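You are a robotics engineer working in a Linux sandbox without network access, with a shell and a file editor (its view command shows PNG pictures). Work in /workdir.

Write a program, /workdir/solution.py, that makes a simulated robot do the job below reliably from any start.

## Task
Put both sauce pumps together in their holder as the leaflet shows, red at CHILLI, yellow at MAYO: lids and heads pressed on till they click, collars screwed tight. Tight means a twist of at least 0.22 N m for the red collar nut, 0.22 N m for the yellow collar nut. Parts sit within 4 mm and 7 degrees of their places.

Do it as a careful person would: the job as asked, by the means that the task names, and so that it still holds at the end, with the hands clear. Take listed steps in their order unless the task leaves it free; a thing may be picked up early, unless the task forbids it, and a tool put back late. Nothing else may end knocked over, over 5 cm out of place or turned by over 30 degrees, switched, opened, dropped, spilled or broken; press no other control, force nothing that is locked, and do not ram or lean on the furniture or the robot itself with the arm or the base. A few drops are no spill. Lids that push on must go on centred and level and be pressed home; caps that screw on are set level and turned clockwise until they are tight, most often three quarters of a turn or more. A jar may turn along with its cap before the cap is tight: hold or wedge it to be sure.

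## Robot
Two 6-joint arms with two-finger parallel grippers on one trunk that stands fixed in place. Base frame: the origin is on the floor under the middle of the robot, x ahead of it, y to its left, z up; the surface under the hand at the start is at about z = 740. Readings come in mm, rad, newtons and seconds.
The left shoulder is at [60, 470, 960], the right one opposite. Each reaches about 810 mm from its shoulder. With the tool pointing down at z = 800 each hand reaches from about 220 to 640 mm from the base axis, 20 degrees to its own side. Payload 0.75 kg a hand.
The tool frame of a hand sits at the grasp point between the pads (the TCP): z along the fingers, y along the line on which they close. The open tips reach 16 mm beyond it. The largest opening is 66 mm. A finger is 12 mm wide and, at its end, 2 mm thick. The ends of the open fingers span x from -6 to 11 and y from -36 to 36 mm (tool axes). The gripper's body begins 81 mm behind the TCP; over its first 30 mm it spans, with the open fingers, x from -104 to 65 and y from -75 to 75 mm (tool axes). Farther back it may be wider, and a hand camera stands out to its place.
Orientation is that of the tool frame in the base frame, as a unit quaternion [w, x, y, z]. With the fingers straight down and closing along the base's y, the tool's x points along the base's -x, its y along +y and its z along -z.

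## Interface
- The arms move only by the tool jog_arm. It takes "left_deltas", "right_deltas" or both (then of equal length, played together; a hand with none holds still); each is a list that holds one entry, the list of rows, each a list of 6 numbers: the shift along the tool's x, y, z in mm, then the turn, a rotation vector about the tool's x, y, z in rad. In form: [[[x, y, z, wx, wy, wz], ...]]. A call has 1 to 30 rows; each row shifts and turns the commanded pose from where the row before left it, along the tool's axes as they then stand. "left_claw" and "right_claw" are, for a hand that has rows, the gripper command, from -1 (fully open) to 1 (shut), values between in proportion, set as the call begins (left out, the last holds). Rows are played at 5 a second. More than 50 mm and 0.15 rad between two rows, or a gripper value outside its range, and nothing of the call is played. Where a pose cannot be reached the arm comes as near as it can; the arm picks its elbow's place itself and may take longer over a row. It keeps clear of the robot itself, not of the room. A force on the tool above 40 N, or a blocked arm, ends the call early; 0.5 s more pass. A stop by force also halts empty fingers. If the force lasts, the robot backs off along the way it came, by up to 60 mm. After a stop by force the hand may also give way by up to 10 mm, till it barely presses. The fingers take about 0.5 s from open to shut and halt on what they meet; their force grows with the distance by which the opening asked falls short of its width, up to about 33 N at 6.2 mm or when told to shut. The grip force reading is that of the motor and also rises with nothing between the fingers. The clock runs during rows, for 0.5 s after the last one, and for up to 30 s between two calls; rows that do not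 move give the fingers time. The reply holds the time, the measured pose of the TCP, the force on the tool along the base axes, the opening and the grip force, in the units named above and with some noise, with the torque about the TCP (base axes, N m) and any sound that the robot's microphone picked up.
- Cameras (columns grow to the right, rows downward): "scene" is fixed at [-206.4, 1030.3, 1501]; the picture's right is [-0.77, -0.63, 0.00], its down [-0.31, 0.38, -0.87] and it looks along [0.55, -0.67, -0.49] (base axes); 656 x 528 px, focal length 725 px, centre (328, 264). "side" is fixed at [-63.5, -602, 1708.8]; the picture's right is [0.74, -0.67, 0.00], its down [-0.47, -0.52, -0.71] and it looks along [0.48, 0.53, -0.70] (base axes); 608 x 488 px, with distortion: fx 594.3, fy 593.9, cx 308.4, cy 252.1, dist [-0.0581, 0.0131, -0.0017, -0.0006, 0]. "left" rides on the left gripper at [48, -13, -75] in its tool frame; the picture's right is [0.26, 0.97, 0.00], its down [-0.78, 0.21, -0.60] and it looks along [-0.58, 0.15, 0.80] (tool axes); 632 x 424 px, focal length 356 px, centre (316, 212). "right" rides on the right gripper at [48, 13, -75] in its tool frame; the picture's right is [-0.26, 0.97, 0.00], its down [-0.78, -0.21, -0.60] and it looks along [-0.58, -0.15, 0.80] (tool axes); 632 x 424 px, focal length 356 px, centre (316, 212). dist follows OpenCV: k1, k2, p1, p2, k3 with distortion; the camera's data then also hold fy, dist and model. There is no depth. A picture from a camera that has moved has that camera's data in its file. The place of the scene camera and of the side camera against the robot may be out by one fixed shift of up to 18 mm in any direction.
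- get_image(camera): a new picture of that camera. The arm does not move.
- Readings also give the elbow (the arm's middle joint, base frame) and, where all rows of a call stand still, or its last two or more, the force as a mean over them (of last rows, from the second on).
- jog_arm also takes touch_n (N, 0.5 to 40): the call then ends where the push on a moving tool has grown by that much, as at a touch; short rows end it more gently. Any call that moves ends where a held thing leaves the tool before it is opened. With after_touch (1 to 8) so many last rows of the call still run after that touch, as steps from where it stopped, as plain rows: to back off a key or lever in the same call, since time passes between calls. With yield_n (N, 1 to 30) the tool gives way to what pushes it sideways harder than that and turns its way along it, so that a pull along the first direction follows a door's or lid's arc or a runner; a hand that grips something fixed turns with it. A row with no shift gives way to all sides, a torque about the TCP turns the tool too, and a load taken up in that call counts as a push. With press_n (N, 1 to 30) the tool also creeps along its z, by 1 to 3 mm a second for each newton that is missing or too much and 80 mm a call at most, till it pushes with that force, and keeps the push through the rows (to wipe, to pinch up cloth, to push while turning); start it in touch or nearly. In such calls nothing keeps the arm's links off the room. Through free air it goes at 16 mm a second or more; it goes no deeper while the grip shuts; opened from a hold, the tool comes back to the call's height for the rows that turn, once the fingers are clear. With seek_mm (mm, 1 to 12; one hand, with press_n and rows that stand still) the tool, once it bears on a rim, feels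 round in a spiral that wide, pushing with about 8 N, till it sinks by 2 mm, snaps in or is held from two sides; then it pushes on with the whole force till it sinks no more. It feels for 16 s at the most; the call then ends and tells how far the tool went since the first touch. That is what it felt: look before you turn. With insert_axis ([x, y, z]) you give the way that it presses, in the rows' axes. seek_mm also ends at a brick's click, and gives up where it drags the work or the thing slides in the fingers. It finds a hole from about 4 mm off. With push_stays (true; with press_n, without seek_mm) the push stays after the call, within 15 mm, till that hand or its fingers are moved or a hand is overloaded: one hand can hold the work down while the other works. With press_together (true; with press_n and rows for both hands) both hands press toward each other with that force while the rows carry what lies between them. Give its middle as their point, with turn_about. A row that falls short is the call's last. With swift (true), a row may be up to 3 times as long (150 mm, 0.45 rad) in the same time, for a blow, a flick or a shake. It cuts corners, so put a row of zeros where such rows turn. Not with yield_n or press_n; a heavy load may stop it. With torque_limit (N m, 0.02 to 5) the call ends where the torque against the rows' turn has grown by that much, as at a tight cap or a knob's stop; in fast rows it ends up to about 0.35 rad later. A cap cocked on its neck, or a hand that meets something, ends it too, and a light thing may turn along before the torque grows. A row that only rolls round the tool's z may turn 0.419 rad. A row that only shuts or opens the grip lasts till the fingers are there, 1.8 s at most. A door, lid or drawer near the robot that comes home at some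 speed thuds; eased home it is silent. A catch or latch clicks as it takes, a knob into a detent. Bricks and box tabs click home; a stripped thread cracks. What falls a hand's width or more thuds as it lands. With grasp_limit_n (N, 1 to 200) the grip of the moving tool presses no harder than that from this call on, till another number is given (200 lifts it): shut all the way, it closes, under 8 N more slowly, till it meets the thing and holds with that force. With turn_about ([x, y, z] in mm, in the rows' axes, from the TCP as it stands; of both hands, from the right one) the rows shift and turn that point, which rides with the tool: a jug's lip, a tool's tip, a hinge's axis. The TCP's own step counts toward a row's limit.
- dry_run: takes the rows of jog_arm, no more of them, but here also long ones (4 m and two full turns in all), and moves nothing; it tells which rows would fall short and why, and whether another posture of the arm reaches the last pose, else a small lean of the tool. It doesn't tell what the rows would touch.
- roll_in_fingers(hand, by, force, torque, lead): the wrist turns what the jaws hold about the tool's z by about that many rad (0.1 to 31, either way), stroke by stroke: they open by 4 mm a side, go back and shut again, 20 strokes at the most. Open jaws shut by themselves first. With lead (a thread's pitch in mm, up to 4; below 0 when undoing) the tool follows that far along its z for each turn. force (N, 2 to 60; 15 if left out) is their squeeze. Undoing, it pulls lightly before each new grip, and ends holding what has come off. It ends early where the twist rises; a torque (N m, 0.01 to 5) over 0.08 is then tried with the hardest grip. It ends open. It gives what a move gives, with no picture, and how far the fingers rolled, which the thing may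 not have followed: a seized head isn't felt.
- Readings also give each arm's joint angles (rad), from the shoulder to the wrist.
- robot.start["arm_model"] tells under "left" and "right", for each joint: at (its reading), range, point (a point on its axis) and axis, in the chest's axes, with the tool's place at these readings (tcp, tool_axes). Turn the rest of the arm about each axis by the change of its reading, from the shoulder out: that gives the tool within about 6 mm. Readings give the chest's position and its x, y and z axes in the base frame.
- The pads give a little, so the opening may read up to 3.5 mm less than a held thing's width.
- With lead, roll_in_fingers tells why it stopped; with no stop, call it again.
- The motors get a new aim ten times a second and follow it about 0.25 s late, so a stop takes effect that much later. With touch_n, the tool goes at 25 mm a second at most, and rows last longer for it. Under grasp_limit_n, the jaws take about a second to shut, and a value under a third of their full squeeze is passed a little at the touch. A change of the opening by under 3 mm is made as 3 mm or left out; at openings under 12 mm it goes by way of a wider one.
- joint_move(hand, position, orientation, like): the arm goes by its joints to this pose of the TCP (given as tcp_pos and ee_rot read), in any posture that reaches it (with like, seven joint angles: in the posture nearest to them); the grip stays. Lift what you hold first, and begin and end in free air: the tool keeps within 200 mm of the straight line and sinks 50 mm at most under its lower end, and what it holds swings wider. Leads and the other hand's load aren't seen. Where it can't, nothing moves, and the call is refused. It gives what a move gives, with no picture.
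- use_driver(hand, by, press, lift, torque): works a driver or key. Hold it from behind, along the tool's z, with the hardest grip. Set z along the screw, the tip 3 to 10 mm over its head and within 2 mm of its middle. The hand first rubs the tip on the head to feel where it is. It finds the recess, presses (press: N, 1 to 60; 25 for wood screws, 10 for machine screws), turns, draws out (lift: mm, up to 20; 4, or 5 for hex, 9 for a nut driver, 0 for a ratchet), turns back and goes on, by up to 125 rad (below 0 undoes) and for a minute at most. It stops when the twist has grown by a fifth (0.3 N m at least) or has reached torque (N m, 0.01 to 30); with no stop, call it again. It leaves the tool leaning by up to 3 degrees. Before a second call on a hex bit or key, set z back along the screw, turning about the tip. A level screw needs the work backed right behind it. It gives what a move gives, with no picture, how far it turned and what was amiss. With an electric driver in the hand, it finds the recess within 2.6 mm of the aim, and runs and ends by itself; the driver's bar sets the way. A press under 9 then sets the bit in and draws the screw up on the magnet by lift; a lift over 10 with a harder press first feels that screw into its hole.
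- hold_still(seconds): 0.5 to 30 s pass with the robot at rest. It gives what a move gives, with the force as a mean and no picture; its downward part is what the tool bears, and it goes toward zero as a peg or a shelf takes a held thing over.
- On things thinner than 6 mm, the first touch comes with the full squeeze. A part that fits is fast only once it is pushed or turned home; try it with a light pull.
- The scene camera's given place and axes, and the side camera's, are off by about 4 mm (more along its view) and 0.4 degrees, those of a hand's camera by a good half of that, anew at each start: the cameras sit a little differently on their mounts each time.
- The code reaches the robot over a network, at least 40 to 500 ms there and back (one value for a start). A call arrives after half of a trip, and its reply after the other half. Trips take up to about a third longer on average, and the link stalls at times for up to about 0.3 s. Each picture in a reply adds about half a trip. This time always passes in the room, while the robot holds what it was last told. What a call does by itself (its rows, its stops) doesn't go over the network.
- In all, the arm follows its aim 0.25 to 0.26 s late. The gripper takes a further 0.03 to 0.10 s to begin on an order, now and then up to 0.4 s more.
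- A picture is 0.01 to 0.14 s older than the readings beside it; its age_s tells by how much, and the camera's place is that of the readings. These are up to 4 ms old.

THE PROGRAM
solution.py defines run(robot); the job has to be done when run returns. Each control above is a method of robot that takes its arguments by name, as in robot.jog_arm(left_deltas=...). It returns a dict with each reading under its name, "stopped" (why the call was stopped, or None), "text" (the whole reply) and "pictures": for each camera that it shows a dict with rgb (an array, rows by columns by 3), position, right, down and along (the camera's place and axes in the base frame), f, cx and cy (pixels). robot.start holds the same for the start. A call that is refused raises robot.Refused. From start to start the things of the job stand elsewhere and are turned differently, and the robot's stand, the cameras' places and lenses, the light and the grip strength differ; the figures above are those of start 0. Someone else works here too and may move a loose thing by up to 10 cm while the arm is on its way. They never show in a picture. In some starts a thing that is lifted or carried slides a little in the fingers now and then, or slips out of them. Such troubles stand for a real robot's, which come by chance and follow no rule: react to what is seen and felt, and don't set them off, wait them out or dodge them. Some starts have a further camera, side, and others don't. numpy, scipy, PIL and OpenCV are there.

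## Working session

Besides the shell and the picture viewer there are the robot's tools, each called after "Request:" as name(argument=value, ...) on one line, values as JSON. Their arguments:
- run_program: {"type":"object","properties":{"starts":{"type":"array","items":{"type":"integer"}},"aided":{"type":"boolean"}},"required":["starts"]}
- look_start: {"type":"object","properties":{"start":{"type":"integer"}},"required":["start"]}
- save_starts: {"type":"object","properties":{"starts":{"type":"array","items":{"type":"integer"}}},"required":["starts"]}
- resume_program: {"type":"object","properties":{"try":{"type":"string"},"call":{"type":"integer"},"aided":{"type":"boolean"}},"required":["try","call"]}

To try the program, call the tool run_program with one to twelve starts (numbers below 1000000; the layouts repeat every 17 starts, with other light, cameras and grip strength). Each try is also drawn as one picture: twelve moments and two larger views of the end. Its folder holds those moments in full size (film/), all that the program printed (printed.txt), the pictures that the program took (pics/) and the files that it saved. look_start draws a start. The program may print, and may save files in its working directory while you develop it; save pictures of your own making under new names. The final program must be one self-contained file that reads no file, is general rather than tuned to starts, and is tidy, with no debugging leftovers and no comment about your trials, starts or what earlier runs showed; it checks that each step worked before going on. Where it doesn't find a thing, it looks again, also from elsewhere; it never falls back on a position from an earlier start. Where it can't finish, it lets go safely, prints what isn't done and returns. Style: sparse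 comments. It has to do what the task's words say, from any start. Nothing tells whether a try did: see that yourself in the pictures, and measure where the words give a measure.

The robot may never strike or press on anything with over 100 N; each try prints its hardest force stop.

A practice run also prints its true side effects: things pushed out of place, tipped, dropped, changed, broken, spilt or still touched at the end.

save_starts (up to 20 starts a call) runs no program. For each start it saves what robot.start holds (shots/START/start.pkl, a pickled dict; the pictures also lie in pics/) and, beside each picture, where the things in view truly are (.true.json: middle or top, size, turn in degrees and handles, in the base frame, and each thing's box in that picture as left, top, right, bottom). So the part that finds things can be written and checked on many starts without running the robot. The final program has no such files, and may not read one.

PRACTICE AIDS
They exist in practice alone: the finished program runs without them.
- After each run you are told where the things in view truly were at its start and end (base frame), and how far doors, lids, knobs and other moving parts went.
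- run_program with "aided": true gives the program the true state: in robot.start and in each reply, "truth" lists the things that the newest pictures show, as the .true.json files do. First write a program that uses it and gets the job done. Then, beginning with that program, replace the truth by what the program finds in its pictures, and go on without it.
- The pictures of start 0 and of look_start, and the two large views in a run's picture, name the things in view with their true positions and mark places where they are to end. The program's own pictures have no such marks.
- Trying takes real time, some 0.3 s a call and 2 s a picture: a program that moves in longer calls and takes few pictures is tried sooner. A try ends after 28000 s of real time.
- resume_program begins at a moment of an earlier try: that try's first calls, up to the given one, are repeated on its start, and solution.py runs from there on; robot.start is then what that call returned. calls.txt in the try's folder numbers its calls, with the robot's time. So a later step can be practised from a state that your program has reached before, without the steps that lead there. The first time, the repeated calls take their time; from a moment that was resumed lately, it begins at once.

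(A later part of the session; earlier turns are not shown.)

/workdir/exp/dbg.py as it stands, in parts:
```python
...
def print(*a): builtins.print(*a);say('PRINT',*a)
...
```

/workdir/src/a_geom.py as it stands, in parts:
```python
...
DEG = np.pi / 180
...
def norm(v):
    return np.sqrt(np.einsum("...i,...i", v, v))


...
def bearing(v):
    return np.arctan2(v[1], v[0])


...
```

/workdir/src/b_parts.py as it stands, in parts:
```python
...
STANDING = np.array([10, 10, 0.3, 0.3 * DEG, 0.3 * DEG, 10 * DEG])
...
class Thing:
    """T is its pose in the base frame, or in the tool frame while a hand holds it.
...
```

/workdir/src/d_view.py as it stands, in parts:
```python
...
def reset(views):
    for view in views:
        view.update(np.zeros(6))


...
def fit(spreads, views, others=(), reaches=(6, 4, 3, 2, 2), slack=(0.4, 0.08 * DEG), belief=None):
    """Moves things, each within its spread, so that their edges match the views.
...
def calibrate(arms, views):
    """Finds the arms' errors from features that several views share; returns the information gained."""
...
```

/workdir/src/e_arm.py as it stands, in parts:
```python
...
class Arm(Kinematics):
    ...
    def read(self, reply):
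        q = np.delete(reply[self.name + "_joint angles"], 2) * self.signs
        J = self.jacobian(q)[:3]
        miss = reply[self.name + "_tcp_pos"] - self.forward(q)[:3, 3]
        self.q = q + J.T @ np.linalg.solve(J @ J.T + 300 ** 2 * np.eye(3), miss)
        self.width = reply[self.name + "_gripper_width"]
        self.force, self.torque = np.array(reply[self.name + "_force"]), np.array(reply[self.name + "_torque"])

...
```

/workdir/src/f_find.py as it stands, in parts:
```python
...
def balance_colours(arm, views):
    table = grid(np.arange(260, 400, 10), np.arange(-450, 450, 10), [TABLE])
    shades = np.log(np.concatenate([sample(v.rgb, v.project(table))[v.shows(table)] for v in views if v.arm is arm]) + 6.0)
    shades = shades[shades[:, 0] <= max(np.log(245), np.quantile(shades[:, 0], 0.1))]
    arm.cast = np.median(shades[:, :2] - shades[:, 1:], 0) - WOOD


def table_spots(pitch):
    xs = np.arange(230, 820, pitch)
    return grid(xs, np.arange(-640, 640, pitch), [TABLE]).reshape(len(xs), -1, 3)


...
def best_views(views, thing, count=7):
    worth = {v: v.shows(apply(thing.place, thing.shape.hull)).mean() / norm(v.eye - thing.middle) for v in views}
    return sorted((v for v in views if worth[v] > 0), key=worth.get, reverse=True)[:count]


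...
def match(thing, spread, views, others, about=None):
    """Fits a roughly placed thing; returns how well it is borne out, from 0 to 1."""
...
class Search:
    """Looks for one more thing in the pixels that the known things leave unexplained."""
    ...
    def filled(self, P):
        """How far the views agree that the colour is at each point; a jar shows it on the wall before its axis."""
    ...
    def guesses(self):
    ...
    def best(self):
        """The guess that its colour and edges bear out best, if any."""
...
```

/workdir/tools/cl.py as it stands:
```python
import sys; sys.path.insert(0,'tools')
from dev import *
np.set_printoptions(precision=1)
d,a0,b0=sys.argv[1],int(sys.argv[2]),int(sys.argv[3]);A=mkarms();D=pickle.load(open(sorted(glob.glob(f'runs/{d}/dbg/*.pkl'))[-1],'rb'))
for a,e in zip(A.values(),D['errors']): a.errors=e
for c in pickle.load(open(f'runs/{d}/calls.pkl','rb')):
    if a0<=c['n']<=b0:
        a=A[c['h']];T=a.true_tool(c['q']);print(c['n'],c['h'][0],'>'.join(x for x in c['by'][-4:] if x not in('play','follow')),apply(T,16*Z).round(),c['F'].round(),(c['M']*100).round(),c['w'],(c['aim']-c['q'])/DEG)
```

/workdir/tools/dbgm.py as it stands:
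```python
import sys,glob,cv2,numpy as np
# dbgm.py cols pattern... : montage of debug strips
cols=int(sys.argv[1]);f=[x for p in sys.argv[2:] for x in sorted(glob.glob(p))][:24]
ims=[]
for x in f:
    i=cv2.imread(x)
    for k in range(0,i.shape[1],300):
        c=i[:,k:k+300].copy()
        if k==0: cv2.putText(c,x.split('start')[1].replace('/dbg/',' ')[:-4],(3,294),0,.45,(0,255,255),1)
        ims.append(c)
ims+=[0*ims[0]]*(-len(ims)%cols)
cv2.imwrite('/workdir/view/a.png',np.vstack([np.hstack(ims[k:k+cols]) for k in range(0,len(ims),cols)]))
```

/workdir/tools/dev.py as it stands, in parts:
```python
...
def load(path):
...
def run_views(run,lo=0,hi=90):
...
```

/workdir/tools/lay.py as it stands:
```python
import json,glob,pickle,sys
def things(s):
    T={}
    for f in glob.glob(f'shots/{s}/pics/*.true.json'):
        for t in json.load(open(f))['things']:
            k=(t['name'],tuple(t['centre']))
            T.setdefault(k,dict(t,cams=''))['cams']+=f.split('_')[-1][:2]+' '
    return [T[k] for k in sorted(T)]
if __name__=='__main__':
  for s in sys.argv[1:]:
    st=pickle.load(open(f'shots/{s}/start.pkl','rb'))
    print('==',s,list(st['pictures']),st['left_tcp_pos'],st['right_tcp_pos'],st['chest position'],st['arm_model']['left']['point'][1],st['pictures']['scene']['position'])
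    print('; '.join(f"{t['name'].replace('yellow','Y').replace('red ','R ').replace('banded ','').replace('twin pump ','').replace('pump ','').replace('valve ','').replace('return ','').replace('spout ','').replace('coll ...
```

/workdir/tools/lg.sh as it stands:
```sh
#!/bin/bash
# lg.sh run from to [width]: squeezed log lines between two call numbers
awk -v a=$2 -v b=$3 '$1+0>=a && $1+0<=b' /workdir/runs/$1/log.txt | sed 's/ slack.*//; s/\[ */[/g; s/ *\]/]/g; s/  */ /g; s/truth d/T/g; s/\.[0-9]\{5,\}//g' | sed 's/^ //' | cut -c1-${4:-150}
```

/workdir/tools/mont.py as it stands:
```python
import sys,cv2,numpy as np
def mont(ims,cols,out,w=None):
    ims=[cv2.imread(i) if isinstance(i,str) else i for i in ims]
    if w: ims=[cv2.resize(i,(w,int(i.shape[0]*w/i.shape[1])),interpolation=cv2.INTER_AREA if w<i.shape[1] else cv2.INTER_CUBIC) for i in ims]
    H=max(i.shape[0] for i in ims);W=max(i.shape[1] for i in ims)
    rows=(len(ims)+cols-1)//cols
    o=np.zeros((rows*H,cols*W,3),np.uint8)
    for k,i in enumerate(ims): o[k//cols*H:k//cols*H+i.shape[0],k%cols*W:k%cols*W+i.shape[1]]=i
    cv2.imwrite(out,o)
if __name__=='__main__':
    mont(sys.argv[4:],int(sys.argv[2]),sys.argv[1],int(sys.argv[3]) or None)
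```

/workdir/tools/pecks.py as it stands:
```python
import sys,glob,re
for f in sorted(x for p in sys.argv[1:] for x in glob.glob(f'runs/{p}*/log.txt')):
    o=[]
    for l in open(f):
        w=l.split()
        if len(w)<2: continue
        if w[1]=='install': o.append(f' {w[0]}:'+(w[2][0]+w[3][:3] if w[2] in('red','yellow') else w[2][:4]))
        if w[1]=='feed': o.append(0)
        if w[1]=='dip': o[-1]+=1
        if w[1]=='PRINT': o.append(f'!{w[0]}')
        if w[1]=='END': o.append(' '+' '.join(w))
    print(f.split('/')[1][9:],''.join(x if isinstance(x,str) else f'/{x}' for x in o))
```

```bash
cd /workdir; python3 tools/pecks.py 045; grep -c snap runs/045*/log.txt; tools/lg.sh 045_start209 1240 1431 170 | grep -v "^[0-9]* tray T\|fit tray" | head -70
```

```text
205  88:rjar/1 180:yjar/3 241:rlid/2 302:ylid/1 361:barr/1/1 414:barr!468/1/1 546:ball/1 616:ball/2 678:spri/3 743:spri/2 807:rplu/1 856:yplu/1 905:rnut/1/1/1!1593 1664:ynut/1/1/1 1927:rhea/2 2042:yhea/1!2150!2150 2150 END t=3877 cpu=149 mem=286
207  87:rjar!94/1 177:yjar/1 234:rlid/2 303:ylid/10 440:barr/1/1 497:barr/1/1 560:ball/1 621:ball/1 681:spri/3 730:spri/1 809:rplu/1 860:yplu/1 938:rnut/1/1/1 1256:ynut/1/1/3 1641:rhea/1 1732:yhea/1!1891!1891 1891 END t=2852 cpu=147 mem=287
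208  88:rjar/1 137:yjar/2 195:rlid/1 291:ylid/1 348:barr/1/1 452:barr/1/1 514:ball/1 577:ball/1 638:spri/2 696:spri/2 743:rplu/1 821:yplu/1 867:rnut/1/1/1 1324:ynut/1/1/3 1921:rhea/1 2015:yhea!2063!2084/1!2185!2185 2185 END t=3110 cpu=158 mem=295
209  262:rjar/2 314:yjar!322/2 412:rlid/1 468:ylid!475/1 607:barr!615/2/2 741:barr!752/1/1!921/1/2 973:ball/1 1032:ball/2 1100:spri!1107/4 1200:spri/5 1316:rplu/1 1357:yplu!1364!1389!1411!1431 1431 END t=2074 cpu=239 mem=404
211  87:rjar/1 166:yjar!181!443!458!723!741!1012!1012 1102:yjar!1119!1382!1397 1397 END t=2248 cpu=153 mem=423
212  88:rjar/2 149:yjar/1 250:rlid/1 310:ylid/2 386:barr/1/1!477/1/1 530:barr/1/1 591:ball/1 646:ball/1 708:spri/3 768:spri/1 819:rplu/1 866:yplu/3 935:rnut/1/1/1 1285:ynut/1/1/1 1848:rhea/3 1954:yhea/1!2055!2055 2055 END t=3473 cpu=144 mem=297
runs/045_start205/log.txt:4
runs/045_start207/log.txt:4
runs/045_start208/log.txt:4
runs/045_start209/log.txt:2
runs/045_start211/log.txt:0
runs/045_start212/log.txt:4
1241 dip 883 (2) 3.3 F[-3.2 -2.9 2.1] T[7.8 -0.5 0.2] y-24 t3
1248 settle (5) [-0.5 -2.5 -3.2 -0.1 0.3 -0.]
1250 dip 883 (2) 3.6 F[-1.8 -1.6 6.9] T[7.9 -0. 0.9] y-24 t2
1257 settle (5) [-0.7 -0.7 -1.2 -0.3 -0.3 -0.1]
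1259 dip 883 (2) 5.3 F[-1.1 -0.6 0.8] T[8.1 -0.1 0.2] y-24 t2
1280 match spring 0.61 d[0. -0. 0.4 0.1 1.4 0.1] T[7.1 -0.5 -0.6] y-24 t1
1280 match spring 0.67 d[0. -0. 0.1 -0. 0.1 0.] T[7.5 0.9 0.6] y-24 t1
1280 fit spring 0.66/155 d[0.1 0. -0.3 0.4 0.8 0.1] | holder 0.77/113 d[-0.4 -0.5 0. 0. 0. -0.5] | jar 0.84/191 d[0.1 0.8 -0.3 0. 0.1 -0.] | lid 0.62/417 d[0.1 0.6 -0.1 0
1280 spring T1 T[7.7 -0.6 0.6] y-24 t1 | holder T0 T[7. -0.6 -0.1] y-83 t0 | jar T0 T[7.2 -0.4 -0.8] y-95 t0 | lid T3 T[7.2 -2.6 0.5] y-159 t0 | barrel T1 T[7.5 -2.2 0.] 
1280 inspect right (20) lean 7
1283 settle (2) [0. 0.6 2.1 -0.1 0.1 0.3]
1285 dip 883 (2) 3.1 F[-1.8 -1.9 4.7] T[8.3 -0.5 0.4] y-24 t1
1289 settle (2) [0. -0.1 -1.3 -0.4 0.2 -0.1]
1292 dip 883 (3) 2.5 F[-2.7 -1.4 8.9] T[7.8 -1. 1.] y-23 t2
1294 descend (2) [-1.2 -3.1 -0.1] F[3.2 3.9 7.7] T[6.8 -3. 1.4] y-12 t10
1295 descend (1) [-1.8 -3.7 -15.9] F[1.8 0.4 14.4] T[6.3 -2.5 2.] y-12 t10
1297 settle (1) [0. -0.8 1.7 0.2 -0. 0.1]
1298 descend (1) [-0.8 -2.6 -13.6] F[3. 2. 10.9] T[7.3 -2.4 1.4] y-11 t8
1300 settle (1) [0.2 1. 0.1 0.4 -0.3 -0.1]
1302 descend (2) [-1.7 -1.3 -6.4] F[1.1 1. 7.5] T[6.5 -2.1 1.5] y-11 t6
1303 settle (0) [0.2 -1.1 1. 0. 0.3 -0.1]
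1305 descend (2) [-0.3 -0.9 0.5] F[0.4 -0.3 3.3] T[7.7 -2. 1.4] y-11 t7
1307 fasten right spring 
1316 fit spring 0.32/27 d[-2.4 -3.5 -32.6 0.3 0.4 -140.1] | holder 0.93/98 d[0.1 -0.3 -0. -0. 0. -0.] | jar 0.04/25 d[-2.1 -2.5 0. -0. 0. -0.] | lid 0.98/124 d[-2.1 -2.5 
1316 spring T0 T[8.9 0.5 -0.] y-6 t0 | holder T0 T[6.9 -0.3 -0.1] y-83 t0 | jar T0 T[7.2 1.1 -0.8] y-93 t0 | lid T3 T[7.3 -1. 0.4] y-158 t0 | barrel T1 T[7.7 -0.9 -0.4] y
1316 gleams spring [0.49, 0.36]
1316 check_seat right spring (9) True [-1.2 -0.4 0. 0. -0. 0.]
1316 install red plunger [t=1894]
1316 take right red plunger 
1320 match red plunger 0.60 d[-0.5 -0.8 -0. 0. 0. -1.6] T[7.8 1.9 0.] y-90 t0
1320 confirm red plunger (0) True
1321 settle (0) [0.5 0.7 0.9 0.2 -0.1 0.]
1323 settle (1) [0.7 -0.4 0.6 -0.1 0.2 -0.1]
1323 reach_round right (3) lean 24 miss [0.7 -0.3 0.6]
1324 shut right (1) 10.5
1325 insert right 
1339 match red plunger 0.72 d[1. -0.1 -0.9 -0.1 1. -0.] T[8.6 0.7 0.7] y-121 t0
1339 match red plunger 0.75 d[0.1 -0. 0.7 -0.2 0.7 0.1] T[7.8 0.4 1.4] y-121 t0
1339 fit plunger 0.81/260 d[0.8 0. -0.7 -0.3 1. 0.1] | holder 0.86/153 d[0.2 1.6 -0. 0. 0. 0.2] | jar 0.84/157 d[0.5 1.7 0.1 -0. -0. -0.] | lid 0.79/350 d[-0.1 1.2 0.1 -1
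1339 plunger T1 T[8.6 -1.8 0.1] y-121 t0 | holder T0 T[6.7 -1.9 -0.1] y-83 t0 | jar T1 T[8. -2. -0.8] y-139 t0 | lid T1 T[8.1 -1.8 -0.6] y-20 t0 | barrel T1 T[7.8 -2.3 -0
1339 inspect right (11) lean 24
1339 feed right barrel 0 0.8 
1341 settle (1) [-0.3 0.2 -0.4 -0.1 0. -0.1]
1342 dip 883 (1) -3.0 F[1.9 1.7 2.1] T[7.8 -1.6 0.1] y-121 t0
1343 descend (1) [0.5 1.3 0.1] F[5.6 5.1 -0.5] T[8. -1.5 -0.8] y-121 t1
1344 descend (1) [0.2 0.3 -0.4] F[-0.9 -1. 3.4] T[8.7 -1.5 0.3] y-121 t1
1348 match red plunger 0.74 d[-2. -0.7 0.7 0.4 -0.7 -0.2] T[6.2 -1.7 0.8] y-121 t1
1348 match red plunger 0.67 d[0.2 0. -0.8 0.1 -0.4 -0.1] T[7.4 0.2 0.3] y-121 t1
1348 fit plunger 0.86/136 d[-1.5 -0.5 -1. 0.6 -1.5 -0.3] | holder 0.87/109 d[0.9 -2.2 0. -0. 0. 0.2] | jar 0.80/104 d[0.2 -2.7 0. -0.4 0. -0.] | lid 0.80/198 d[0.4 -2.3 -
1348 plunger T2 T[7.7 0.3 -0.2] y-121 t1 | holder T0 T[5.8 0.2 -0.1] y-83 t0 | jar T0 T[7.8 0.4 -0.9] y-139 t0 | lid T1 T[7.7 0.5 -0.5] y-20 t0 | barrel T1 T[6.9 0.2 -0.]
1348 inspect right (4) lean 25
1350 fasten right red plunger 
1357 match red plunger 0.82 d[-0.3 -1.6 -0. -0.9 1.1 1.1] T[7.2 1.3 -1.2] y-121 t0
1357 confirm red plunger (0) True
1357 fit plunger 0.85/136 d[-0.7 -1.9 0. -1.7 1.3 1.] | holder 0.70/7 d[-0.2 0.6 -0. 0. -0. -0.3] | jar 0.00/0 d[-0.2 0.1 0. 0. 0. 0.] | lid 0.87/108 d[0.5 -0.1 -0.2 0.2 
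1357 plunger T1 T[7.5 1.1 -1.2] y-121 t0 | holder T0 T[6.1 -0.4 -0.1] y-83 t0 | jar T0 T[8. 0.3 -0.9] y-139 t0 | lid T1 T[7.1 0.6 -0.3] y-20 t0 | barrel T0 T[7.4 -0.4 -0.
1357 match red plunger 0.78 d[0.3 -0.4 -0.1 0.1 -0.2 0.5] T[7.3 1.5 -1.1] y-121 t0
1357 confirm red plunger (0) True
1357 check_seat right red plunger (7) True [1.1 -2.5 0.8 -1. 0.7 141.8]
1357 install yellow plunger [t=1948]
1357 take left yellow plunger 
1364 match yellow plunger 0.05 d[1. -0.7 0. -0. 0. 0.] T[32.7 109.6 -29.2] y133 t94
1364 confirm yellow plunger (0) False
1364 PRINT the yellow plunger is no longer where it was; trying again
1364 back_off 
1364 locate yellow plunger 
1384 best (0) yellow plunger [531.2 391.8 757.8] [-18. -13. -12.]
1384 match yellow plunger 0.04 d[-3.3 3.9 0. -0. -0. -0.1] T[37.1 105. -29.2] y133 t94
1384 match yellow plunger 0.65 d[0. -0. -0. -0.4 -0.4 -0.] T[9.8 -1.8 -0.7] y133 t94
1384 match yellow plunger 0.64 d[0. -0.1 0. -0.4 -0.4 -0.] T[9.7 -1.7 -0.7] y133 t94
```

```bash
cd /workdir && tools/lg.sh 045_start209 0 262 100 | grep -E "None|survey|tray|holder|leaf"; for n in 322 475 615 752 1107 1364; do tools/lg.sh 045_start209 $n $n 130 | grep match; done;  tools/lg.sh 045_start209 262 1431 140 | grep "fit tray"; tools/lg.sh 045_start209 1384 1392 130 | tail -8
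```

```text
2 survey [t=2]
87 best (0) tray [555.8 269.5 763.8] [-46. -44. -43.]
87 best (0) tray [557.6 -420.3 764.1] [-52. -52. -52.]
87 best (0) None
87 best (0) holder [484.8 -73.8 767.2] [-60. -5.]
87 survey [t=98]
173 best (0) tray [557. 266.7 764.2] [-65. -65. -63.]
173 best (0) tray [557.6 -426.2 764.1] [-58. -57. -57.]
173 best (0) None
173 best (0) holder [487.1 -76.6 767.9] [-69. -5.]
173 survey [t=227]
262 best (0) tray [561.8 267.8 763.9] [-61. -60. -56.]
262 best (0) tray [558.5 -426.8 764.] [-62. -59. -58.]
262 best (0) None
262 best (0) holder [488.4 -77.4 767.9] [-69. -5.]
322 match yellow jar 0.06 d[4. 2.5 0. -0. 0. -0.5] T[-26.6 -10.4 -0.9] y-90 t0
475 match yellow lid 0.15 d[-9.2 4.2 0. -0. 0. 1.7] T[14.1 105.8 -0.9] y-81 t0
615 match barrel 0.03 d[-0. -0.1 -0. -0. -0. -0.] T[-19.3 91.9 -0.3] y96 t86
752 match barrel 0.16 d[-5.9 -0.5 -0.9 1.5 0.8 0.2] T[18.7 -6.5 -2.] y149 t80
1107 match spring 0.09 d[1.4 3.5 -0. 0. 0. -1.3] T[4.3 88.8 -0.] y-129 t0
1364 match yellow plunger 0.05 d[1. -0.7 0. -0. 0. 0.] T[32.7 109.6 -29.2] y133 t94
343 fit tray 0.36/331 d[0. -1.5 -0. -0. 0. 0.7] | tray 0.50/546 d[-1.3 0.5 -0. -0.1 -0. 0.2]
356 fit tray 0.17/63 d[1.1 -0.4 -0. 0. 0. -2.2] | tray 0.53/602 d[-0. -0.2 0. -0.1 -0. -0.]
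495 fit tray 0.13/551 d[-0.5 -0.2 -0. -0. -0. 0.1] | tray 0.39/147 d[-1. 0.8 -0. 0. 0. 0.2]
514 fit tray 0.12/749 d[-0.2 -0.4 0. -0. 0. -0.1] | tray 0.36/237 d[0.8 0.3 -0. 0. 0. 0.3]
630 fit tray 0.12/755 d[-0.2 -0.2 -0. -0. -0. -0.2] | tray 0.29/112 d[-0.4 -0.1 -0. 0. -0. 0.3]
675 fit tray 0.13/168 d[1.8 -0.1 0. -0. 0. 1.1] | tray 0.76/420 d[2.7 -2.5 0. -0. -0. -1.]
770 fit tray 0.22/135 d[0. 0.2 0. -0. -0. 1.3] | tray 0.58/775 d[-1. 0.6 0. -0. -0.1 0.]
827 fit tray 0.07/18 d[-0.1 -0. -0. 0. -0. -0.1] | tray 0.68/211 d[-0.6 2.5 -0. -0. 0. 0.4]
993 fit tray 0.17/456 d[0. -1.5 -0. -0. 0. 1.] | tray 0.62/216 d[0.8 -0.5 -0. -0. 0. 0.1]
1050 fit tray 0.04/92 d[0.3 -0.3 -0. -0. -0. 1.2] | tray 0.75/640 d[0.3 -1. 0. -0. 0.1 -0.4]
1122 fit tray 0.13/703 d[0.3 -0.1 -0. -0. 0. 0.5] | tray 0.00/0 d[0. 0. 0. 0. 0. 0.]
1384 fit tray 0.13/811 d[0.3 0.6 0. 0. 0. 0.6] | tray 0.54/99 d[-0.5 -0.1 -0. 0. 0. 1.6]
1405 fit tray 0.11/794 d[-0.4 0.6 -0. -0. 0. -0.2] | tray 0.89/53 d[1.1 -0.2 0. 0. -0. -1.5]
1425 fit tray 0.08/742 d[0.7 0.3 -0. 0. 0. 0.1] | tray 0.94/44 d[0.2 -0.2 0. 0. 0. -0.2]
1384 match yellow plunger 0.64 d[0. -0.1 0. -0.4 -0.4 -0.] T[9.7 -1.7 -0.7] y133 t94
1384 confirm yellow plunger (0) True
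1384 take left yellow plunger 
1388 match yellow plunger 0.76 d[-0.9 -0.6 0.1 -1.3 1.2 -0.3] T[10.5 -0.9 0.3] y133 t94
1388 confirm yellow plunger (0) True
1389 PRINT the left arm does not get to its goal; trying again
1389 back_off 
1390 locate yellow plunger 
```

View /workdir/runs/045_start209/film.png

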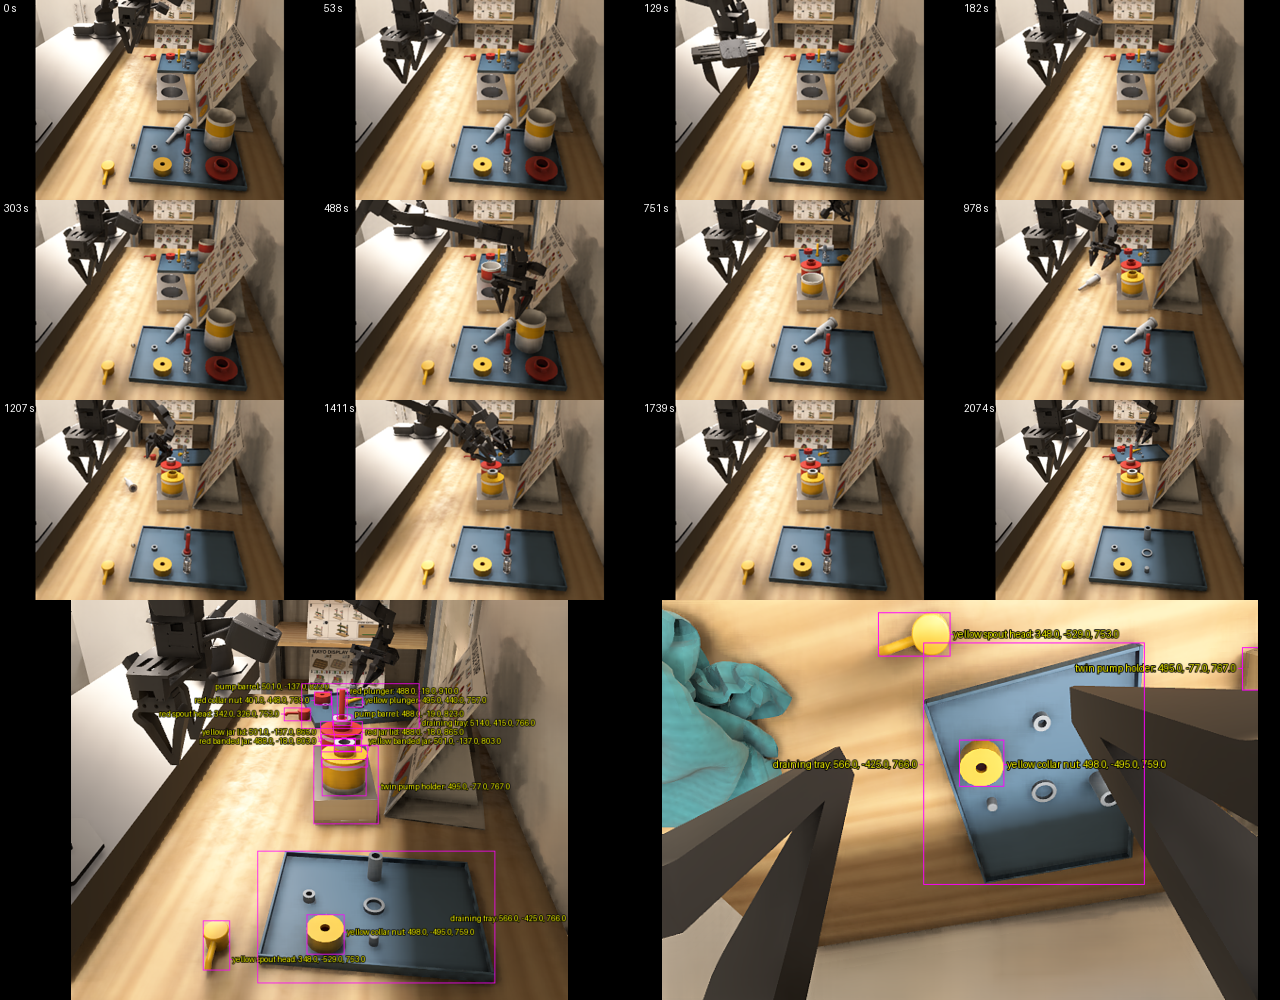

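```bash
cd /workdir && cat > tools/trk.py <<'E'
# trk.py RUN name-substring... : true places over time (changes only)
import sys,glob,pickle,numpy as np
seen=[]
for f in sorted(glob.glob(f'runs/{sys.argv[1]}/dbg/*.pkl')):
    for t in pickle.load(open(f,'rb'))['truth'] or []:
        if any(s in t['name'] for s in sys.argv[2:]):
            v=np.r_[t['centre'],t['tilt']]
            if not any(n==t['name'] and abs(v-w).max()<2 for n,w in seen): seen.append((t['name'],v));print(f.split('/')[-1][:4],t['name'],t['centre'],t['yaw'],t['tilt'])
E
python3 tools/trk.py 045_start209 tray 'yellow plunger' 'red collar' leaflet; cat > /tmp/l.py <<'E'
exec(open('tools/dev.py').read())
arms,V=run_views(sys.argv[1],0,87)
calibrate(arms,V)
for a in arms: balance_colours(a,V)
K=[]
for _ in 1,2: K.append(Search(V,K,'tray','blue').best())
S=Search(V,K,'leaflet','grey')
for sc,T,sp in itertools.islice(S.guesses(),10):
    t=Thing('leaflet','grey',T);sh=match(t,sp,best_views(V,t),K);print(round(sc,2),T[:3,3],round(bearing(T[:3,0])/DEG),round(sh,2),t.T[:3,3])
sp=table_spots(4);cv2.imwrite('view/a.png',cv2.resize((255*S.filled(sp+3*Z))[::-1,::-1].astype(np.uint8),None,fx=3,fy=3))
print([T[:3,3] for k,c,T in pickle.load(open(f'runs/scene{102+int(sys.argv[1].split("start")[1])%17}.pkl','rb'))[2] if k=='leaflet'])
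E
python3 /tmp/l.py 045_start209
```

```text
0268 yellow plunger [515.0, 280.0, 786.0] 89.0 0
0268 red collar nut [466.0, 333.0, 759.0] -90.0 0
0444 yellow plunger [504.0, 368.0, 786.0] 98.0 0
0444 red collar nut [447.0, 412.0, 759.0] -81.0 0
0630 yellow plunger [541.0, 390.0, 757.0] 133.0 94
1405 yellow plunger [512.0, 420.0, 757.0] 137.0 94
1405 red collar nut [424.0, 429.0, 759.0] -77.0 0
1425 yellow plunger [493.0, 440.0, 757.0] 140.0 94
1425 red collar nut [400.0, 447.0, 759.0] -73.0 0
0.3 [ 513.36 -360.66  748.  ] -12 0.12 [ 516.78 -358.65  748.02]
0.27 [ 525.89 -372.68  748.  ] 12 0.16 [ 521.79 -367.36  747.97]
0.27 [555.63 179.78 748.  ] 8 0.22 [558.85 169.32 748.03]
0.27 [ 497.35 -431.27  748.  ] 2 0.15 [ 489.9  -433.83  748.  ]
0.27 [ 537.35 -391.27  748.  ] 2 0.16 [ 542.05 -393.11  748.  ]
0.27 [555.63 163.78 748.  ] 8 0.21 [558.19 161.51 748.01]
0.26 [ 489.35 -455.27  748.  ] 2 0.16 [ 505.79 -445.32  748.02]
0.26 [ 514.72 -431.93  748.  ] 6 0.12 [ 510.65 -439.84  747.98]
0.26 [545.96 172.39 748.  ] 4 0.21 [547.92 169.06 748.  ]
0.26 [ 513.36 -384.66  748.  ] -12 0.16 [ 512.73 -377.55  748.01]
[array([590.84, -80.31, 740.23])]
```

View /workdir/view/a.png

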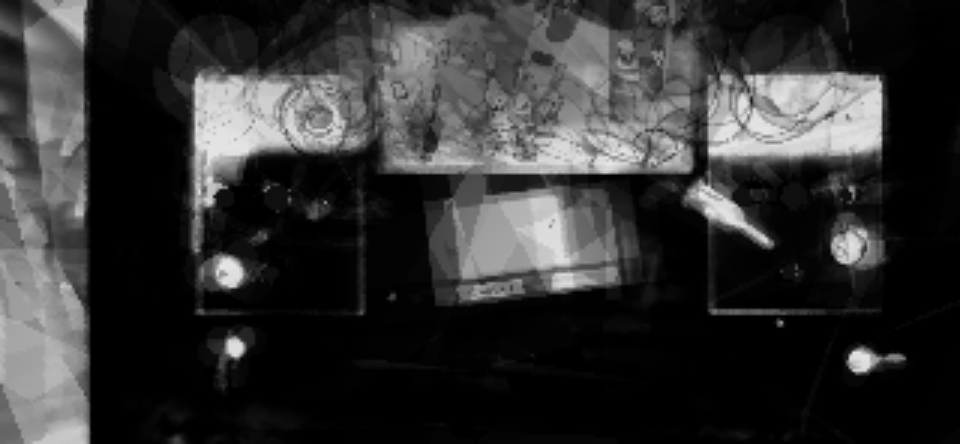

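```bash
cd /workdir && cat > /tmp/t.py <<'E'
exec(open('tools/dev.py').read())
arms,V=run_views('045_start209',255,480)
_,K,ts,D=load(sorted(glob.glob('runs/045_start209/dbg/0268*.pkl'))[0])
for a,e,c in zip(arms,D['errors'],D['cast']): a.errors,a.cast=e,c
reset(V);t=K[0];T=t.T
for v in V:
    s,n=fit({t:STANDING/3},[v],K)[t];t.T=T
    if n>40: print(v.n,v.arm.name[0],f'{s:.2f}/{n:.0f}',end='; ')
E
python3 /tmp/t.py; echo; python3 tools/cl.py 045_start209 262 345 | awk '{$NF="";print}' | grep -v "look\|correct" | cut -c1-90 | head -60
```

```text
258 r 0.56/180; 268 l 0.94/43; 281 r 0.10/225; 287 r 0.35/66; 307 r 0.31/71; 314 r 0.33/195; 322 r 0.12/110; 326 r 0.35/167; 343 r 0.33/198; 346 r 0.15/61; 431 r 0.09/147; 444 l 0.05/89; 455 r 0.06/132; 457 l 0.09/88; 464 r 0.06/167; 475 l 0.08/104; 479 l 0.14/119; 
263 r park>travel>move [ 329. -480. 1022.] [-2. 0. -2.] [ 2. -7. -5.] 66.0 [-0.4 -0.4 -1.2
264 r install>bring>take>park [ 329. -480. 1022.] [ 2. -0. -0.] [-1. -2. -2.] 66.0 [-0. 0.
266 l take>travel>move [645. 279. 895.] [-3. 1. -0.] [2. 8. 6.] 66.0 [ 0. -0.9 -0.5 -0.3 -
269 l take>reach_round>move [642. 284. 862.] [1. 0. 1.] [4. 5. 1.] 25.0 [ 0.3 -0.6 0. -0.6
270 l take>reach_round>move [642. 284. 839.] [ 0. -1. 2.] [0. 3. 4.] 25.0 [ 0.3 -0.6 -0.2 
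271 l bring>take>shut>wait [641. 284. 838.] [ 0. -1. 4.] [ 3. 10. 1.] 4.2 [ 0.1 -0.6 -0.3 
272 l bring>take>move [642. 286. 899.] [ 1. -1. -3.] [-6. -6. -2.] 4.2 [ 0.1 -2.6 -0.8 -0.
273 l hover>travel>move [642. 287. 949.] [-0. -0. -3.] [-5. -2. -6.] 4.2 [ 0.1 -2.3 -1.2 0
275 l hover>travel>move [444. -41. 904.] [-2. 3. -0.] [ 6. 8. -1.] 4.0 [-0.1 -1. -0.3 -0.2
288 l insert>feed>move [447. -37. 890.] [-3. 3. -1.] [-1. 5. 1.] 4.0 [ 0.3 -0.7 -0.7 -0.2 
291 l bring>insert>feed>dip [446. -38. 887.] [-1. 1. 0.] [-1. -4. 0.] 4.0 [ 0.1 -0.3 -0.8 
292 l insert>feed>move [446. -36. 897.] [ 6. -6. -1.] [ 0. 4. -2.] 4.0 [ 0.1 -2.5 -0.4 0.2
293 l insert>feed>move [446. -35. 892.] [-4. 4. -1.] [-2. 2. 4.] 4.0 [ 0.1 -0.6 -1. 0.1 -0
298 l bring>insert>feed>dip [446. -36. 883.] [-5. 5. -1.] [-1. 6. -1.] 4.0 [ 0.1 -0.9 -0.7
299 l bring>insert>feed>dip [447. -37. 882.] [-3. 4. -1.] [-2. 4. 1.] 4.0 [ 0.1 -0.8 -0.7 
300 l bring>insert>feed>dip [446. -36. 879.] [-4. 6. -1.] [ 3. 4. -1.] 4.0 [ 0.1 -1.1 -0.3
301 l insert>feed>descend [442. -35. 860.] [ 4. -5. -1.] [-4. 3. -1.] 4.0 [-0.1 -1.6 -0.7 
302 l bring>insert>descend [444. -36. 848.] [ 0. -1. 0.] [ 0. 5. -2.] 4.0 [ 0.2 -0.9 0.2 -
303 l bring>insert>descend [445. -35. 837.] [ 0. -0. 2.] [11. 7. 4.] 4.0 [ 0.2 -0.6 -0.4 0
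308 l bring>insert>open_and_rise>wait [445. -35. 837.] [-1. -0. 2.] [-2. 0. 2.] 25.0 [ 0.1
309 l insert>open_and_rise>move [446. -35. 883.] [-0. -1. -2.] [-3. -4. -4.] 25.0 [ 0.2 -2
316 l park>travel>move [ 330. 480. 1024.] [ 3. -0. 2.] [-2. -4. -5.] 66.0 [ 0.4 -1.2 0.1 0
317 l install>bring>take>park [ 328. 480. 1024.] [ 0. 0. -0.] [-5. -4. -1.] 66.0 [ 0. 0.1 
318 r take>travel>move [ 386. -113. 930.] [-0. 0. -2.] [ 2. -6. -2.] 66.0 [-0.3 -1.6 -0.8 
320 r take>travel>move [ 616. -352. 890.] [-6. -0. -1.] [-1. -5. -6.] 66.0 [-0.3 -0.4 -1.6
```

```bash
cd /workdir && cat > tools/moves.py <<'E'
# moves.py glob : when did things that were not being installed change place
import sys,glob,pickle,re,numpy as np
for d in sorted(glob.glob(f'runs/{sys.argv[1]}*')):
    inst=[(int(m[1]),m[2]) for l in open(d+'/log.txt') for m in [re.match(r'\s*(\d+)\s+shut (\w)',l)] if m]
    ins=[(int(m[1]),m[2]) for l in open(d+'/log.txt') for m in [re.match(r'\s*(\d+)\s+install (.*) \[',l)] if m]
    last={};out=[]
    for f in sorted(glob.glob(d+'/dbg/*.pkl')):
        n=int(f.split('/')[-1][:4])
        for t in pickle.load(open(f,'rb'))['truth'] or []:
            c=np.array(t['centre']);k=t['name'],c[1]>0 and t['name'].split()[0] not in('red','yellow','twin')
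            if k in last and c[2]<815 and last[k][1][2]<815 and 8<np.linalg.norm(c-last[k][1])<115:
                out.append(f"{t['name']} {np.linalg.norm(c-last[k][1]):.0f}mm {last[k][0]}-{n} (at {[x for m,x in ins if m<=n][-1]}{', gripped' if any(last[k][0]<=m<=n for m,_ in inst) else ''})")
            last[k]=n,c
    print(d[5:],'; '.join(out))
E
python3 tools/moves.py 037; python3 tools/moves.py 04[45]
```

```text
037_start11 yellow collar nut 22mm 1059-1083 (at yellow nut)
037_start12 
037_start3 
044_start204 pump barrel 23mm 177-198 (at yellow jar, gripped)
044_start205 
044_start206 
044_start208 red jar lid 70mm 232-256 (at red lid); red plunger 11mm 1505-1543 (at red plunger, gripped)
044_start209 
044_start210 
045_start205 red plunger 8mm 571-600 (at ball, gripped); yellow collar nut 8mm 571-600 (at ball, gripped)
045_start207 
045_start208 
045_start209 yellow banded jar 30mm 314-322 (at yellow jar); pump barrel 10mm 314-322 (at yellow jar); pump barrel 97mm 422-444 (at red lid, gripped); return spring 93mm 422-444 (at red lid, gripped); yellow plunger 89mm 422-444 (at red lid, gripped); red collar nut 81mm 422-444 (at red lid, gripped); yellow jar lid 111mm 422-444 (at red lid, gripped); yellow plunger 52mm 615-630 (at barrel); yellow plunger 42mm 1388-1405 (at yellow plunger); red collar nut 29mm 1388-1405 (at yellow plunger); yellow plunger 28mm 1410-1425 (at yellow plunger); red collar nut 30mm 1410-1425 (at yellow plunger)
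045_start211 yellow banded jar 44mm 172-194 (at yellow jar, gripped)
045_start212 
```

```bash
cd /workdir && for r in 044_start204 044_start206 045_start207 045_start208 037_start11; do for n in $(grep "PRINT.*no longer" runs/$r/log.txt | awk '{print $1}'); do echo -n "$r: "; tools/lg.sh $r $n $n 130 | grep match; done; done; tools/lg.sh 045_start208 2015 2100 150 | grep -v "tray"
```

```text
044_start204: 92 match red jar 0.09 d[-0.1 0.2 0. 0. 0. 0.1] T[-29.9 -1.2 -1.2] y92 t0
044_start204: 345 match barrel 0.17 d[2.4 -0.1 -0.1 0.6 -0.2 -1.3] T[-10.1 21.2 -4.6] y-35 t86
044_start206: 473 match barrel 0.35 d[-0.5 -2.7 -0. -0. -0. 3.4] T[4.3 1.3 0.1] y-93 t0
044_start206: 497 match barrel 0.33 d[-0.8 -3.5 0. 0. -0. -1.6] T[4.3 1.2 0.] y-93 t0
045_start207: 94 match red jar 0.10 d[-1.4 -1.8 0. 0. 0. -0.3] T[-35. 9.7 -0.6] y-92 t0
045_start208: 2063 match yellow head 0.36 d[2.8 0.7 -0. -0. 0. 1.1] 
045_start208: 2084 match yellow head 0.31 d[0.6 0.1 -0. -0. 0. -1.1] 
037_start11: 602 match spring 0.36 d[-0.6 0.9 0. 0. -0. 1.8] T[8.1 0.8 -0.1] y-89 t0
2015 match red head 0.68 d[0.6 -1.2 -1.4 -0.6 1.1 -1.] T[1.1 -1.9 0.7] y-80 t2
2015 confirm red head (0) True
2015 fit head 0.72/266 d[0.3 -1.2 -1.4 -0.8 0.9 -0.8] | holder 0.87/38 d[-0.8 -0.1 0. 0. -0. -0.3] | lid 0.94/45 d[-0.2 0.1 0.4 -0.1 0. 0.] | barrel 0
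2015 head T1 T[1.4 -1.9 0.7] y-80 t2 | holder T0 T[0.3 -2.3 -0.] y-80 t0 | lid T0 T[1.1 -2. -0.3] y148 t0 | barrel T1 T[0.7 -4.6 -0.3] y176 t0 | plung
2015 match red head 0.68 d[0.5 0.1 -0.3 -0.1 0. 0.] T[0.9 -2. 1.] y-80 t2
2015 confirm red head (0) True
2015 check_seat left red head (6) True [0.3 -5.7 0.4 -0.7 -0.9 -0.5]
2015 install yellow head [t=2871]
2015 take right yellow head 
2023 match yellow head 0.75 d[-0.1 -0.6 0.1 0. 0.1 -0.4] 
2023 confirm yellow head (0) True
2025 settle (1) [1. 0.3 2.4 -0.1 0.2 -0.1]
2028 settle (2) [-0.3 -0.1 -0.1 -0.3 -0.6 -0.1]
2028 reach_round right (5) lean 1 miss [-0.4 -0.1 -0.1]
2029 shut right (1) 31.4
2030 set_down right 
2040 match yellow head 0.69 d[0.7 -0.8 -0.4 -0.2 2.4 -0.4] 
2040 match yellow head 0.76 d[0. -0. -0.1 0.1 -0.1 0.1] 
2040 inspect right (6) lean 1
2047 settle (2) [-0.5 -1. -0.3 0.3 -0.1 -0.]
2049 descend (2) [-1.6 -1. -1.5] F[-2.7 -5.3 4.3] 
2051 take left yellow head 
2063 match yellow head 0.36 d[2.8 0.7 -0. -0. 0. 1.1] 
2063 confirm yellow head (0) False
2063 PRINT the yellow head is no longer where it was; trying again
2063 back_off 
2063 locate yellow head 
2078 match yellow head 0.52 d[2.9 1.5 -0.1 -0.1 0. -0.7] 
2078 confirm yellow head (0) True
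2078 take left yellow head 
2084 match yellow head 0.31 d[0.6 0.1 -0. -0. 0. -1.1] 
2084 confirm yellow head (0) False
2084 PRINT the yellow head is no longer where it was; trying again
2084 back_off 
2084 locate yellow head 
2099 match yellow head 0.60 d[-0.7 -0.7 -0.3 -0.1 -0.1 -0.1] 
2099 confirm yellow head (0) True
2099 take left yellow head 
```

```bash
cd /workdir && tools/lg.sh 045_start211 172 330 150 | grep -v "tray\|confirm"; python3 tools/cl.py 045_start211 177 183 | cut -c1-100; tools/lg.sh 045_start205 466 490 150 | grep -v "tray\|confirm" | head -8;  python3 tools/cl.py 045_start205 464 469 | cut -c1-100; python3 tools/dbgm.py 3 runs/045_start211/dbg/0194_confirm*.jpg
```

```text
172 match yellow jar 0.59 d[-1.7 1.2 -0.1 -0. 0.1 1.] T[2.1 1.7 1.1] y-90 t0
173 settle (0) [0.2 0.6 0.8 0. -0.2 -0.2]
178 settle (4) [0.3 0.2 -1.2 -0.2 -0.4 0.1]
178 reach_round right (6) lean 15 miss [0.3 0.3 -1.2]
179 shut right (1) 3.6
180 !! right jog_arm stopped in row 6 (right hand): the held thing left the tool; the commanded pose is now the measured one [] [645.9 -364.4 912.6] 0
181 PRINT the yellow jar slipped out of the fingers; trying again
181 back_off 
182 locate yellow jar 
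194 match yellow jar 0.11 d[-13.3 5.8 -0. 0. 0. 0.4] T[-5.8 -41.2 5.7] y-93 t10
194 best (0) yellow jar [639.4 -361.7 803.1] [-15. -13. -8.]
206 match yellow jar 0.32 d[0. -0.8 -0. -0. 0. 0.8] T[-0.4 1.4 5.9] y-93 t10
206 survey 
294 best (0) yellow jar [639.4 -361.8 803.1] [-19. -12. -5.]
309 match yellow jar 0.33 d[0. 0.6 -0. -0.1 -0.3 2.5] T[-0.2 0.1 5.9] y-93 t10
309 best (0) yellow jar [639. -361.7 803.1] [-20. -15. -12.]
324 match yellow jar 0.31 d[1.4 1.1 -0. -0.2 -0.2 0.8] T[-1.2 -0.5 5.9] y-93 t10
324 survey 
177 r take>reach_round>settle>correct [ 649. -365.  834.] [-4. -0. -0.] [ 1. -7. -6.] 25.0 [-0.1 -0.
178 r take>reach_round>settle>correct [ 649. -364.  837.] [-6. -1.  0.] [ 3.  3. -1.] 25.0 [-0.1 -0.
179 r bring>take>shut>wait [ 650. -363.  838.] [-4. -0.  1.] [-2.  0.  0.] 3.6 [-0.1 -0.7 -1.1 -0.2 
180 r bring>take>move [ 650. -366.  897.] [-1. -0. -2.] [  4.  -6. -10.] 0.0 [ 0.1 -2.3 -1.  -0.1 -0
181 r move>halt [ 649. -365.  897.] [ 2. -0. -0.] [ 1.  2. -1.] 0.0 [ 0.  -0.   0.  -0.2 -0.1  0. ]
182 r back_off>back_off>move [ 649. -365.  933.] [ 0.  0. -2.] [-2. -2. -1.] 0.0 [ 0.  -2.4 -0.5  0.
183 r look_at>travel>move [ 465. -212.  964.] [4. 3. 1.] [6. 0. 1.] 65.9 [ 0.4 -2.3  0.7 -0.6 -0.1  
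466 shut left (1) 37.8
467 !! left jog_arm stopped in row 6 (left hand): the held thing left the tool; the commanded pose is now the measured one [] [321.9 57.4 826.2] 0.0
468 PRINT the barrel slipped out of the fingers; trying again
468 back_off 
470 locate barrel 
489 best (0) barrel [263.1 55.6 754.8] [-45. -5.]
489 match barrel 0.17 d[-3.1 3.6 -1. 0.8 -1.2 4.] T[-19. 50.7 -0.6] y-3 t86
489 match barrel 0.80 d[0. 0.1 0. -0. 0.3 0.] T[-2.1 -2.7 0.2] y-3 t86
464 l take>reach_round>move [318.  48. 777.] [-3.  2.  2.] [ 4.  0. -3.] 59.7 [-0.3 -0.5 -0.8 -0.3 -
465 l take>reach_round>move [318.  47. 755.] [-2.  3.  1.] [ 5.  5. -4.] 59.7 [-0.3 -0.5 -0.8 -0.1 -
466 l bring>take>shut>wait [319.  46. 755.] [-3.  3.  2.] [ 5. -5.  5.] 37.8 [-0.2 -0.6 -0.6 -0.2 -0
467 l bring>take>move [316.  47. 815.] [ 1. -0.  1.] [ 3.  3. -2.] 0.0 [-0.1 -1.8  0.1 -0.2  0.  -0.
468 l move>halt [316.  47. 815.] [2. 0. 0.] [ 1.  2. -2.] 0.0 [ 0. -0.  0.  0.  0.  0.]
469 l back_off>back_off>move [315.  48. 851.] [-0.  0. -2.] [-4. -1.  1.] 0.0 [-0.  -1.8 -0.7 -0.2 -
```

```bash
cd /workdir && f() { tools/lg.sh $1 $2 $3 130 | grep -E "screw|tighten|check_seat|begin|PRINT|touch" | sed 's/check_seat/cs/' | tr '\n' ';' ; echo; echo; }; f 045_start205 980 1664; f 045_start208 1400 1921; f 045_start212 1350 1848; f 044_start206 1000 2044
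```

```text
993 cs right red nut (6) True [0.3 -1.3 9. -0.3 0.6 -40.5];993 screw red nut 3.2 ;1006 begin red nut (10) right -90 lean 24;1107 cs right red nut (6) True [0.7 0.2 0. 0.1 0.2 -34.7];1107 tighten red nut ;1121 touch (14) left lean 41;1141 begin red nut (12) right -20 lean 40;1174 cs left red nut (6) True [1.1 -0.5 0.2 0.4 0.1 -32.7];1174 tighten red nut ;1190 touch (16) left lean 49;1212 begin red nut (14) right -30 lean 40;1250 cs left red nut (6) True [1.8 -0.5 0.6 0.5 0.2 -36.5];1250 tighten red nut ;1268 touch (18) left lean 41;1282 begin red nut (6) right -20 lean 40;1314 cs left red nut (6) True [1.8 -0.5 0.4 0.5 0.2 -40.9];1314 tighten red nut ;1334 touch (20) left lean 49;1355 begin red nut (13) right -30 lean 40;1393 cs left red nut (6) True [2.4 -1.1 0.6 0.4 0.2 -40.];1393 tighten red nut ;1410 touch (17) left lean 40;1427 begin red nut (9) right -30 lean 48;1463 cs left red nut (6) True [2.7 -1.2 0.2 0.5 0.2 -41.3];1463 tighten red nut ;1480 touch (17) left lean 49;1500 begin red nut (12) right -30 lean 40;1534 cs left red nut (6) True [3. -1.6 0.5 0.5 0.2 -36.8];1534 tighten red nut ;1553 touch (19) left lean 41;1568 begin red nut (7) right -20 lean 40;1593 PRINT the red nut does not go home; trying again;1600 cs right red nut (7) True [0.8 -0.2 1.2 -0.5 -0.8 -36.1];1600 tighten red nut ;1611 touch (11) right lean 40;1629 begin red nut (10) left -30 lean 40;1664 cs right red nut (7) True [1.1 2.3 0.5 0.2 -0.4 -36.];

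1409 begin yellow nut (12) left -60 lean 24;1540 cs left yellow nut (6) True [1.8 1.3 -0.5 0.3 -0.5 128.];1540 tighten yellow nut ;1551 touch (11) right lean 41;1567 begin yellow nut (8) left -10 lean 16;1633 cs right yellow nut (7) True [2.5 1.4 -0.2 -0.7 -1. 126.7];1633 tighten yellow nut ;1644 touch (11) right lean 40;1662 begin yellow nut (10) left -10 lean 15;1729 cs right yellow nut (7) True [2.6 1.2 -0.3 -0.7 -1. 125.5];1729 tighten yellow nut ;1743 touch (14) right lean 41;1760 begin yellow nut (9) left -10 lean 16;1803 cs right yellow nut (7) True [2.6 1.1 -0.2 -0.7 -0.9 125.2];1803 tighten yellow nut ;1815 touch (12) right lean 41;1836 begin yellow nut (13) left -10 lean 15;1862 cs right yellow nut (7) True [2.7 0.9 -0.2 -0.5 -1. 124.8];1862 tighten yellow nut ;1873 touch (11) right lean 41;1895 begin yellow nut (14) left -10 lean 15;1921 cs right yellow nut (7) True [2.7 0.8 -0.1 -0.7 -0.8 126.2];

1378 cs left yellow nut (6) True [-1.6 -0.4 7.9 0.3 0.3 -115.3];1378 screw yellow nut 2 ;1389 begin yellow nut (8) left -180 lean 0;1470 cs left yellow nut (7) True [-1.5 -0.7 2.8 0.1 -0.1 -118.6];1470 screw yellow nut 1 ;1486 begin yellow nut (12) left -180 lean 0;1529 cs left yellow nut (7) True [-1.8 -0.8 0.4 0.3 -0.3 -118.1];1529 tighten yellow nut ;1547 touch (18) right lean 41;1563 begin yellow nut (8) left -30 lean 25;1679 cs right yellow nut (6) True [-1.6 -1.6 0.4 0.1 -0.2 -115.7];1679 tighten yellow nut ;1695 touch (16) right lean 48;1711 begin yellow nut (8) left -30 lean 16;1780 cs right yellow nut (6) True [-0.5 -1.3 -0.1 0.1 -0.2 -113.5];1780 tighten yellow nut ;1796 touch (16) right lean 40;1817 begin yellow nut (13) left -30 lean 24;1848 cs right yellow nut (6) True [-1. 0.6 -0. 0.2 -0.2 -111.4];

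1013 cs left red nut (9) True [-0. 0.8 8.5 0.3 0.1 -7.5];1013 screw red nut 3 ;1027 begin red nut (12) left -180 lean 1;1122 cs left red nut (6) True [0.3 2. 2.2 0.5 0.4 -7.];1122 screw red nut 0 ;1132 begin red nut (8) left -180 lean 0;1160 cs left red nut (6) True [-2.6 0.1 -0.3 0.6 0.5 -3.5];1160 tighten red nut ;1170 touch (10) right lean 49;1186 begin red nut (8) left -30 lean 15;1225 cs right red nut (8) True [-0.7 -0.3 1.2 -0.7 0.7 -3.9];1225 tighten red nut ;1241 touch (16) right lean 49;1257 begin red nut (8) left -30 lean 16;1308 cs right red nut (8) True [-0.1 0.2 1.1 -0.9 0.8 -1.5];1308 tighten red nut ;1325 touch (17) right lean 49;1346 begin red nut (13) left -30 lean 16;1381 cs right red nut (6) True [-0.5 0.3 0.6 -0.8 0.1 -1.6];1381 tighten red nut ;1397 touch (16) right lean 48;1416 begin red nut (11) left -30 lean 16;1453 cs right red nut (8) True [-0. 1.5 1.1 -0.7 0.7 1.9];1453 tighten red nut ;1466 touch (13) right lean 41;1481 begin red nut (7) left -30 lean 24;1517 cs right red nut (8) True [0.2 1.6 1.2 -0.7 0.8 -4.3];1638 cs left yellow nut (9) True [1. 2. 9.1 0.7 1.1 -28.1];1638 screw yellow nut 3.2 ;1651 begin yellow nut (9) left -50 lean 16;1860 cs left yellow nut (6) True [1.7 0.5 -0.5 0.4 0.2 -32.7];1860 tighten yellow nut ;1871 touch (11) right lean 41;1885 begin yellow nut (6) left -30 lean 32;1921 cs right yellow nut (6) True [0.7 -0. 0.4 -0.5 -0. -44.9];1921 tighten yellow nut ;1930 touch (9) right lean 49;1945 begin yellow nut (7) left -30 lean 24;1980 cs right yellow nut (6) True [0.6 0.4 0.3 -0.7 -0. -45.];1980 tighten yellow nut ;1990 touch (10) right lean 40;2006 begin yellow nut (8) left -30 lean 32;2044 cs right yellow nut (6) True [0.5 0.6 0.4 -0.7 0. -51.];
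```

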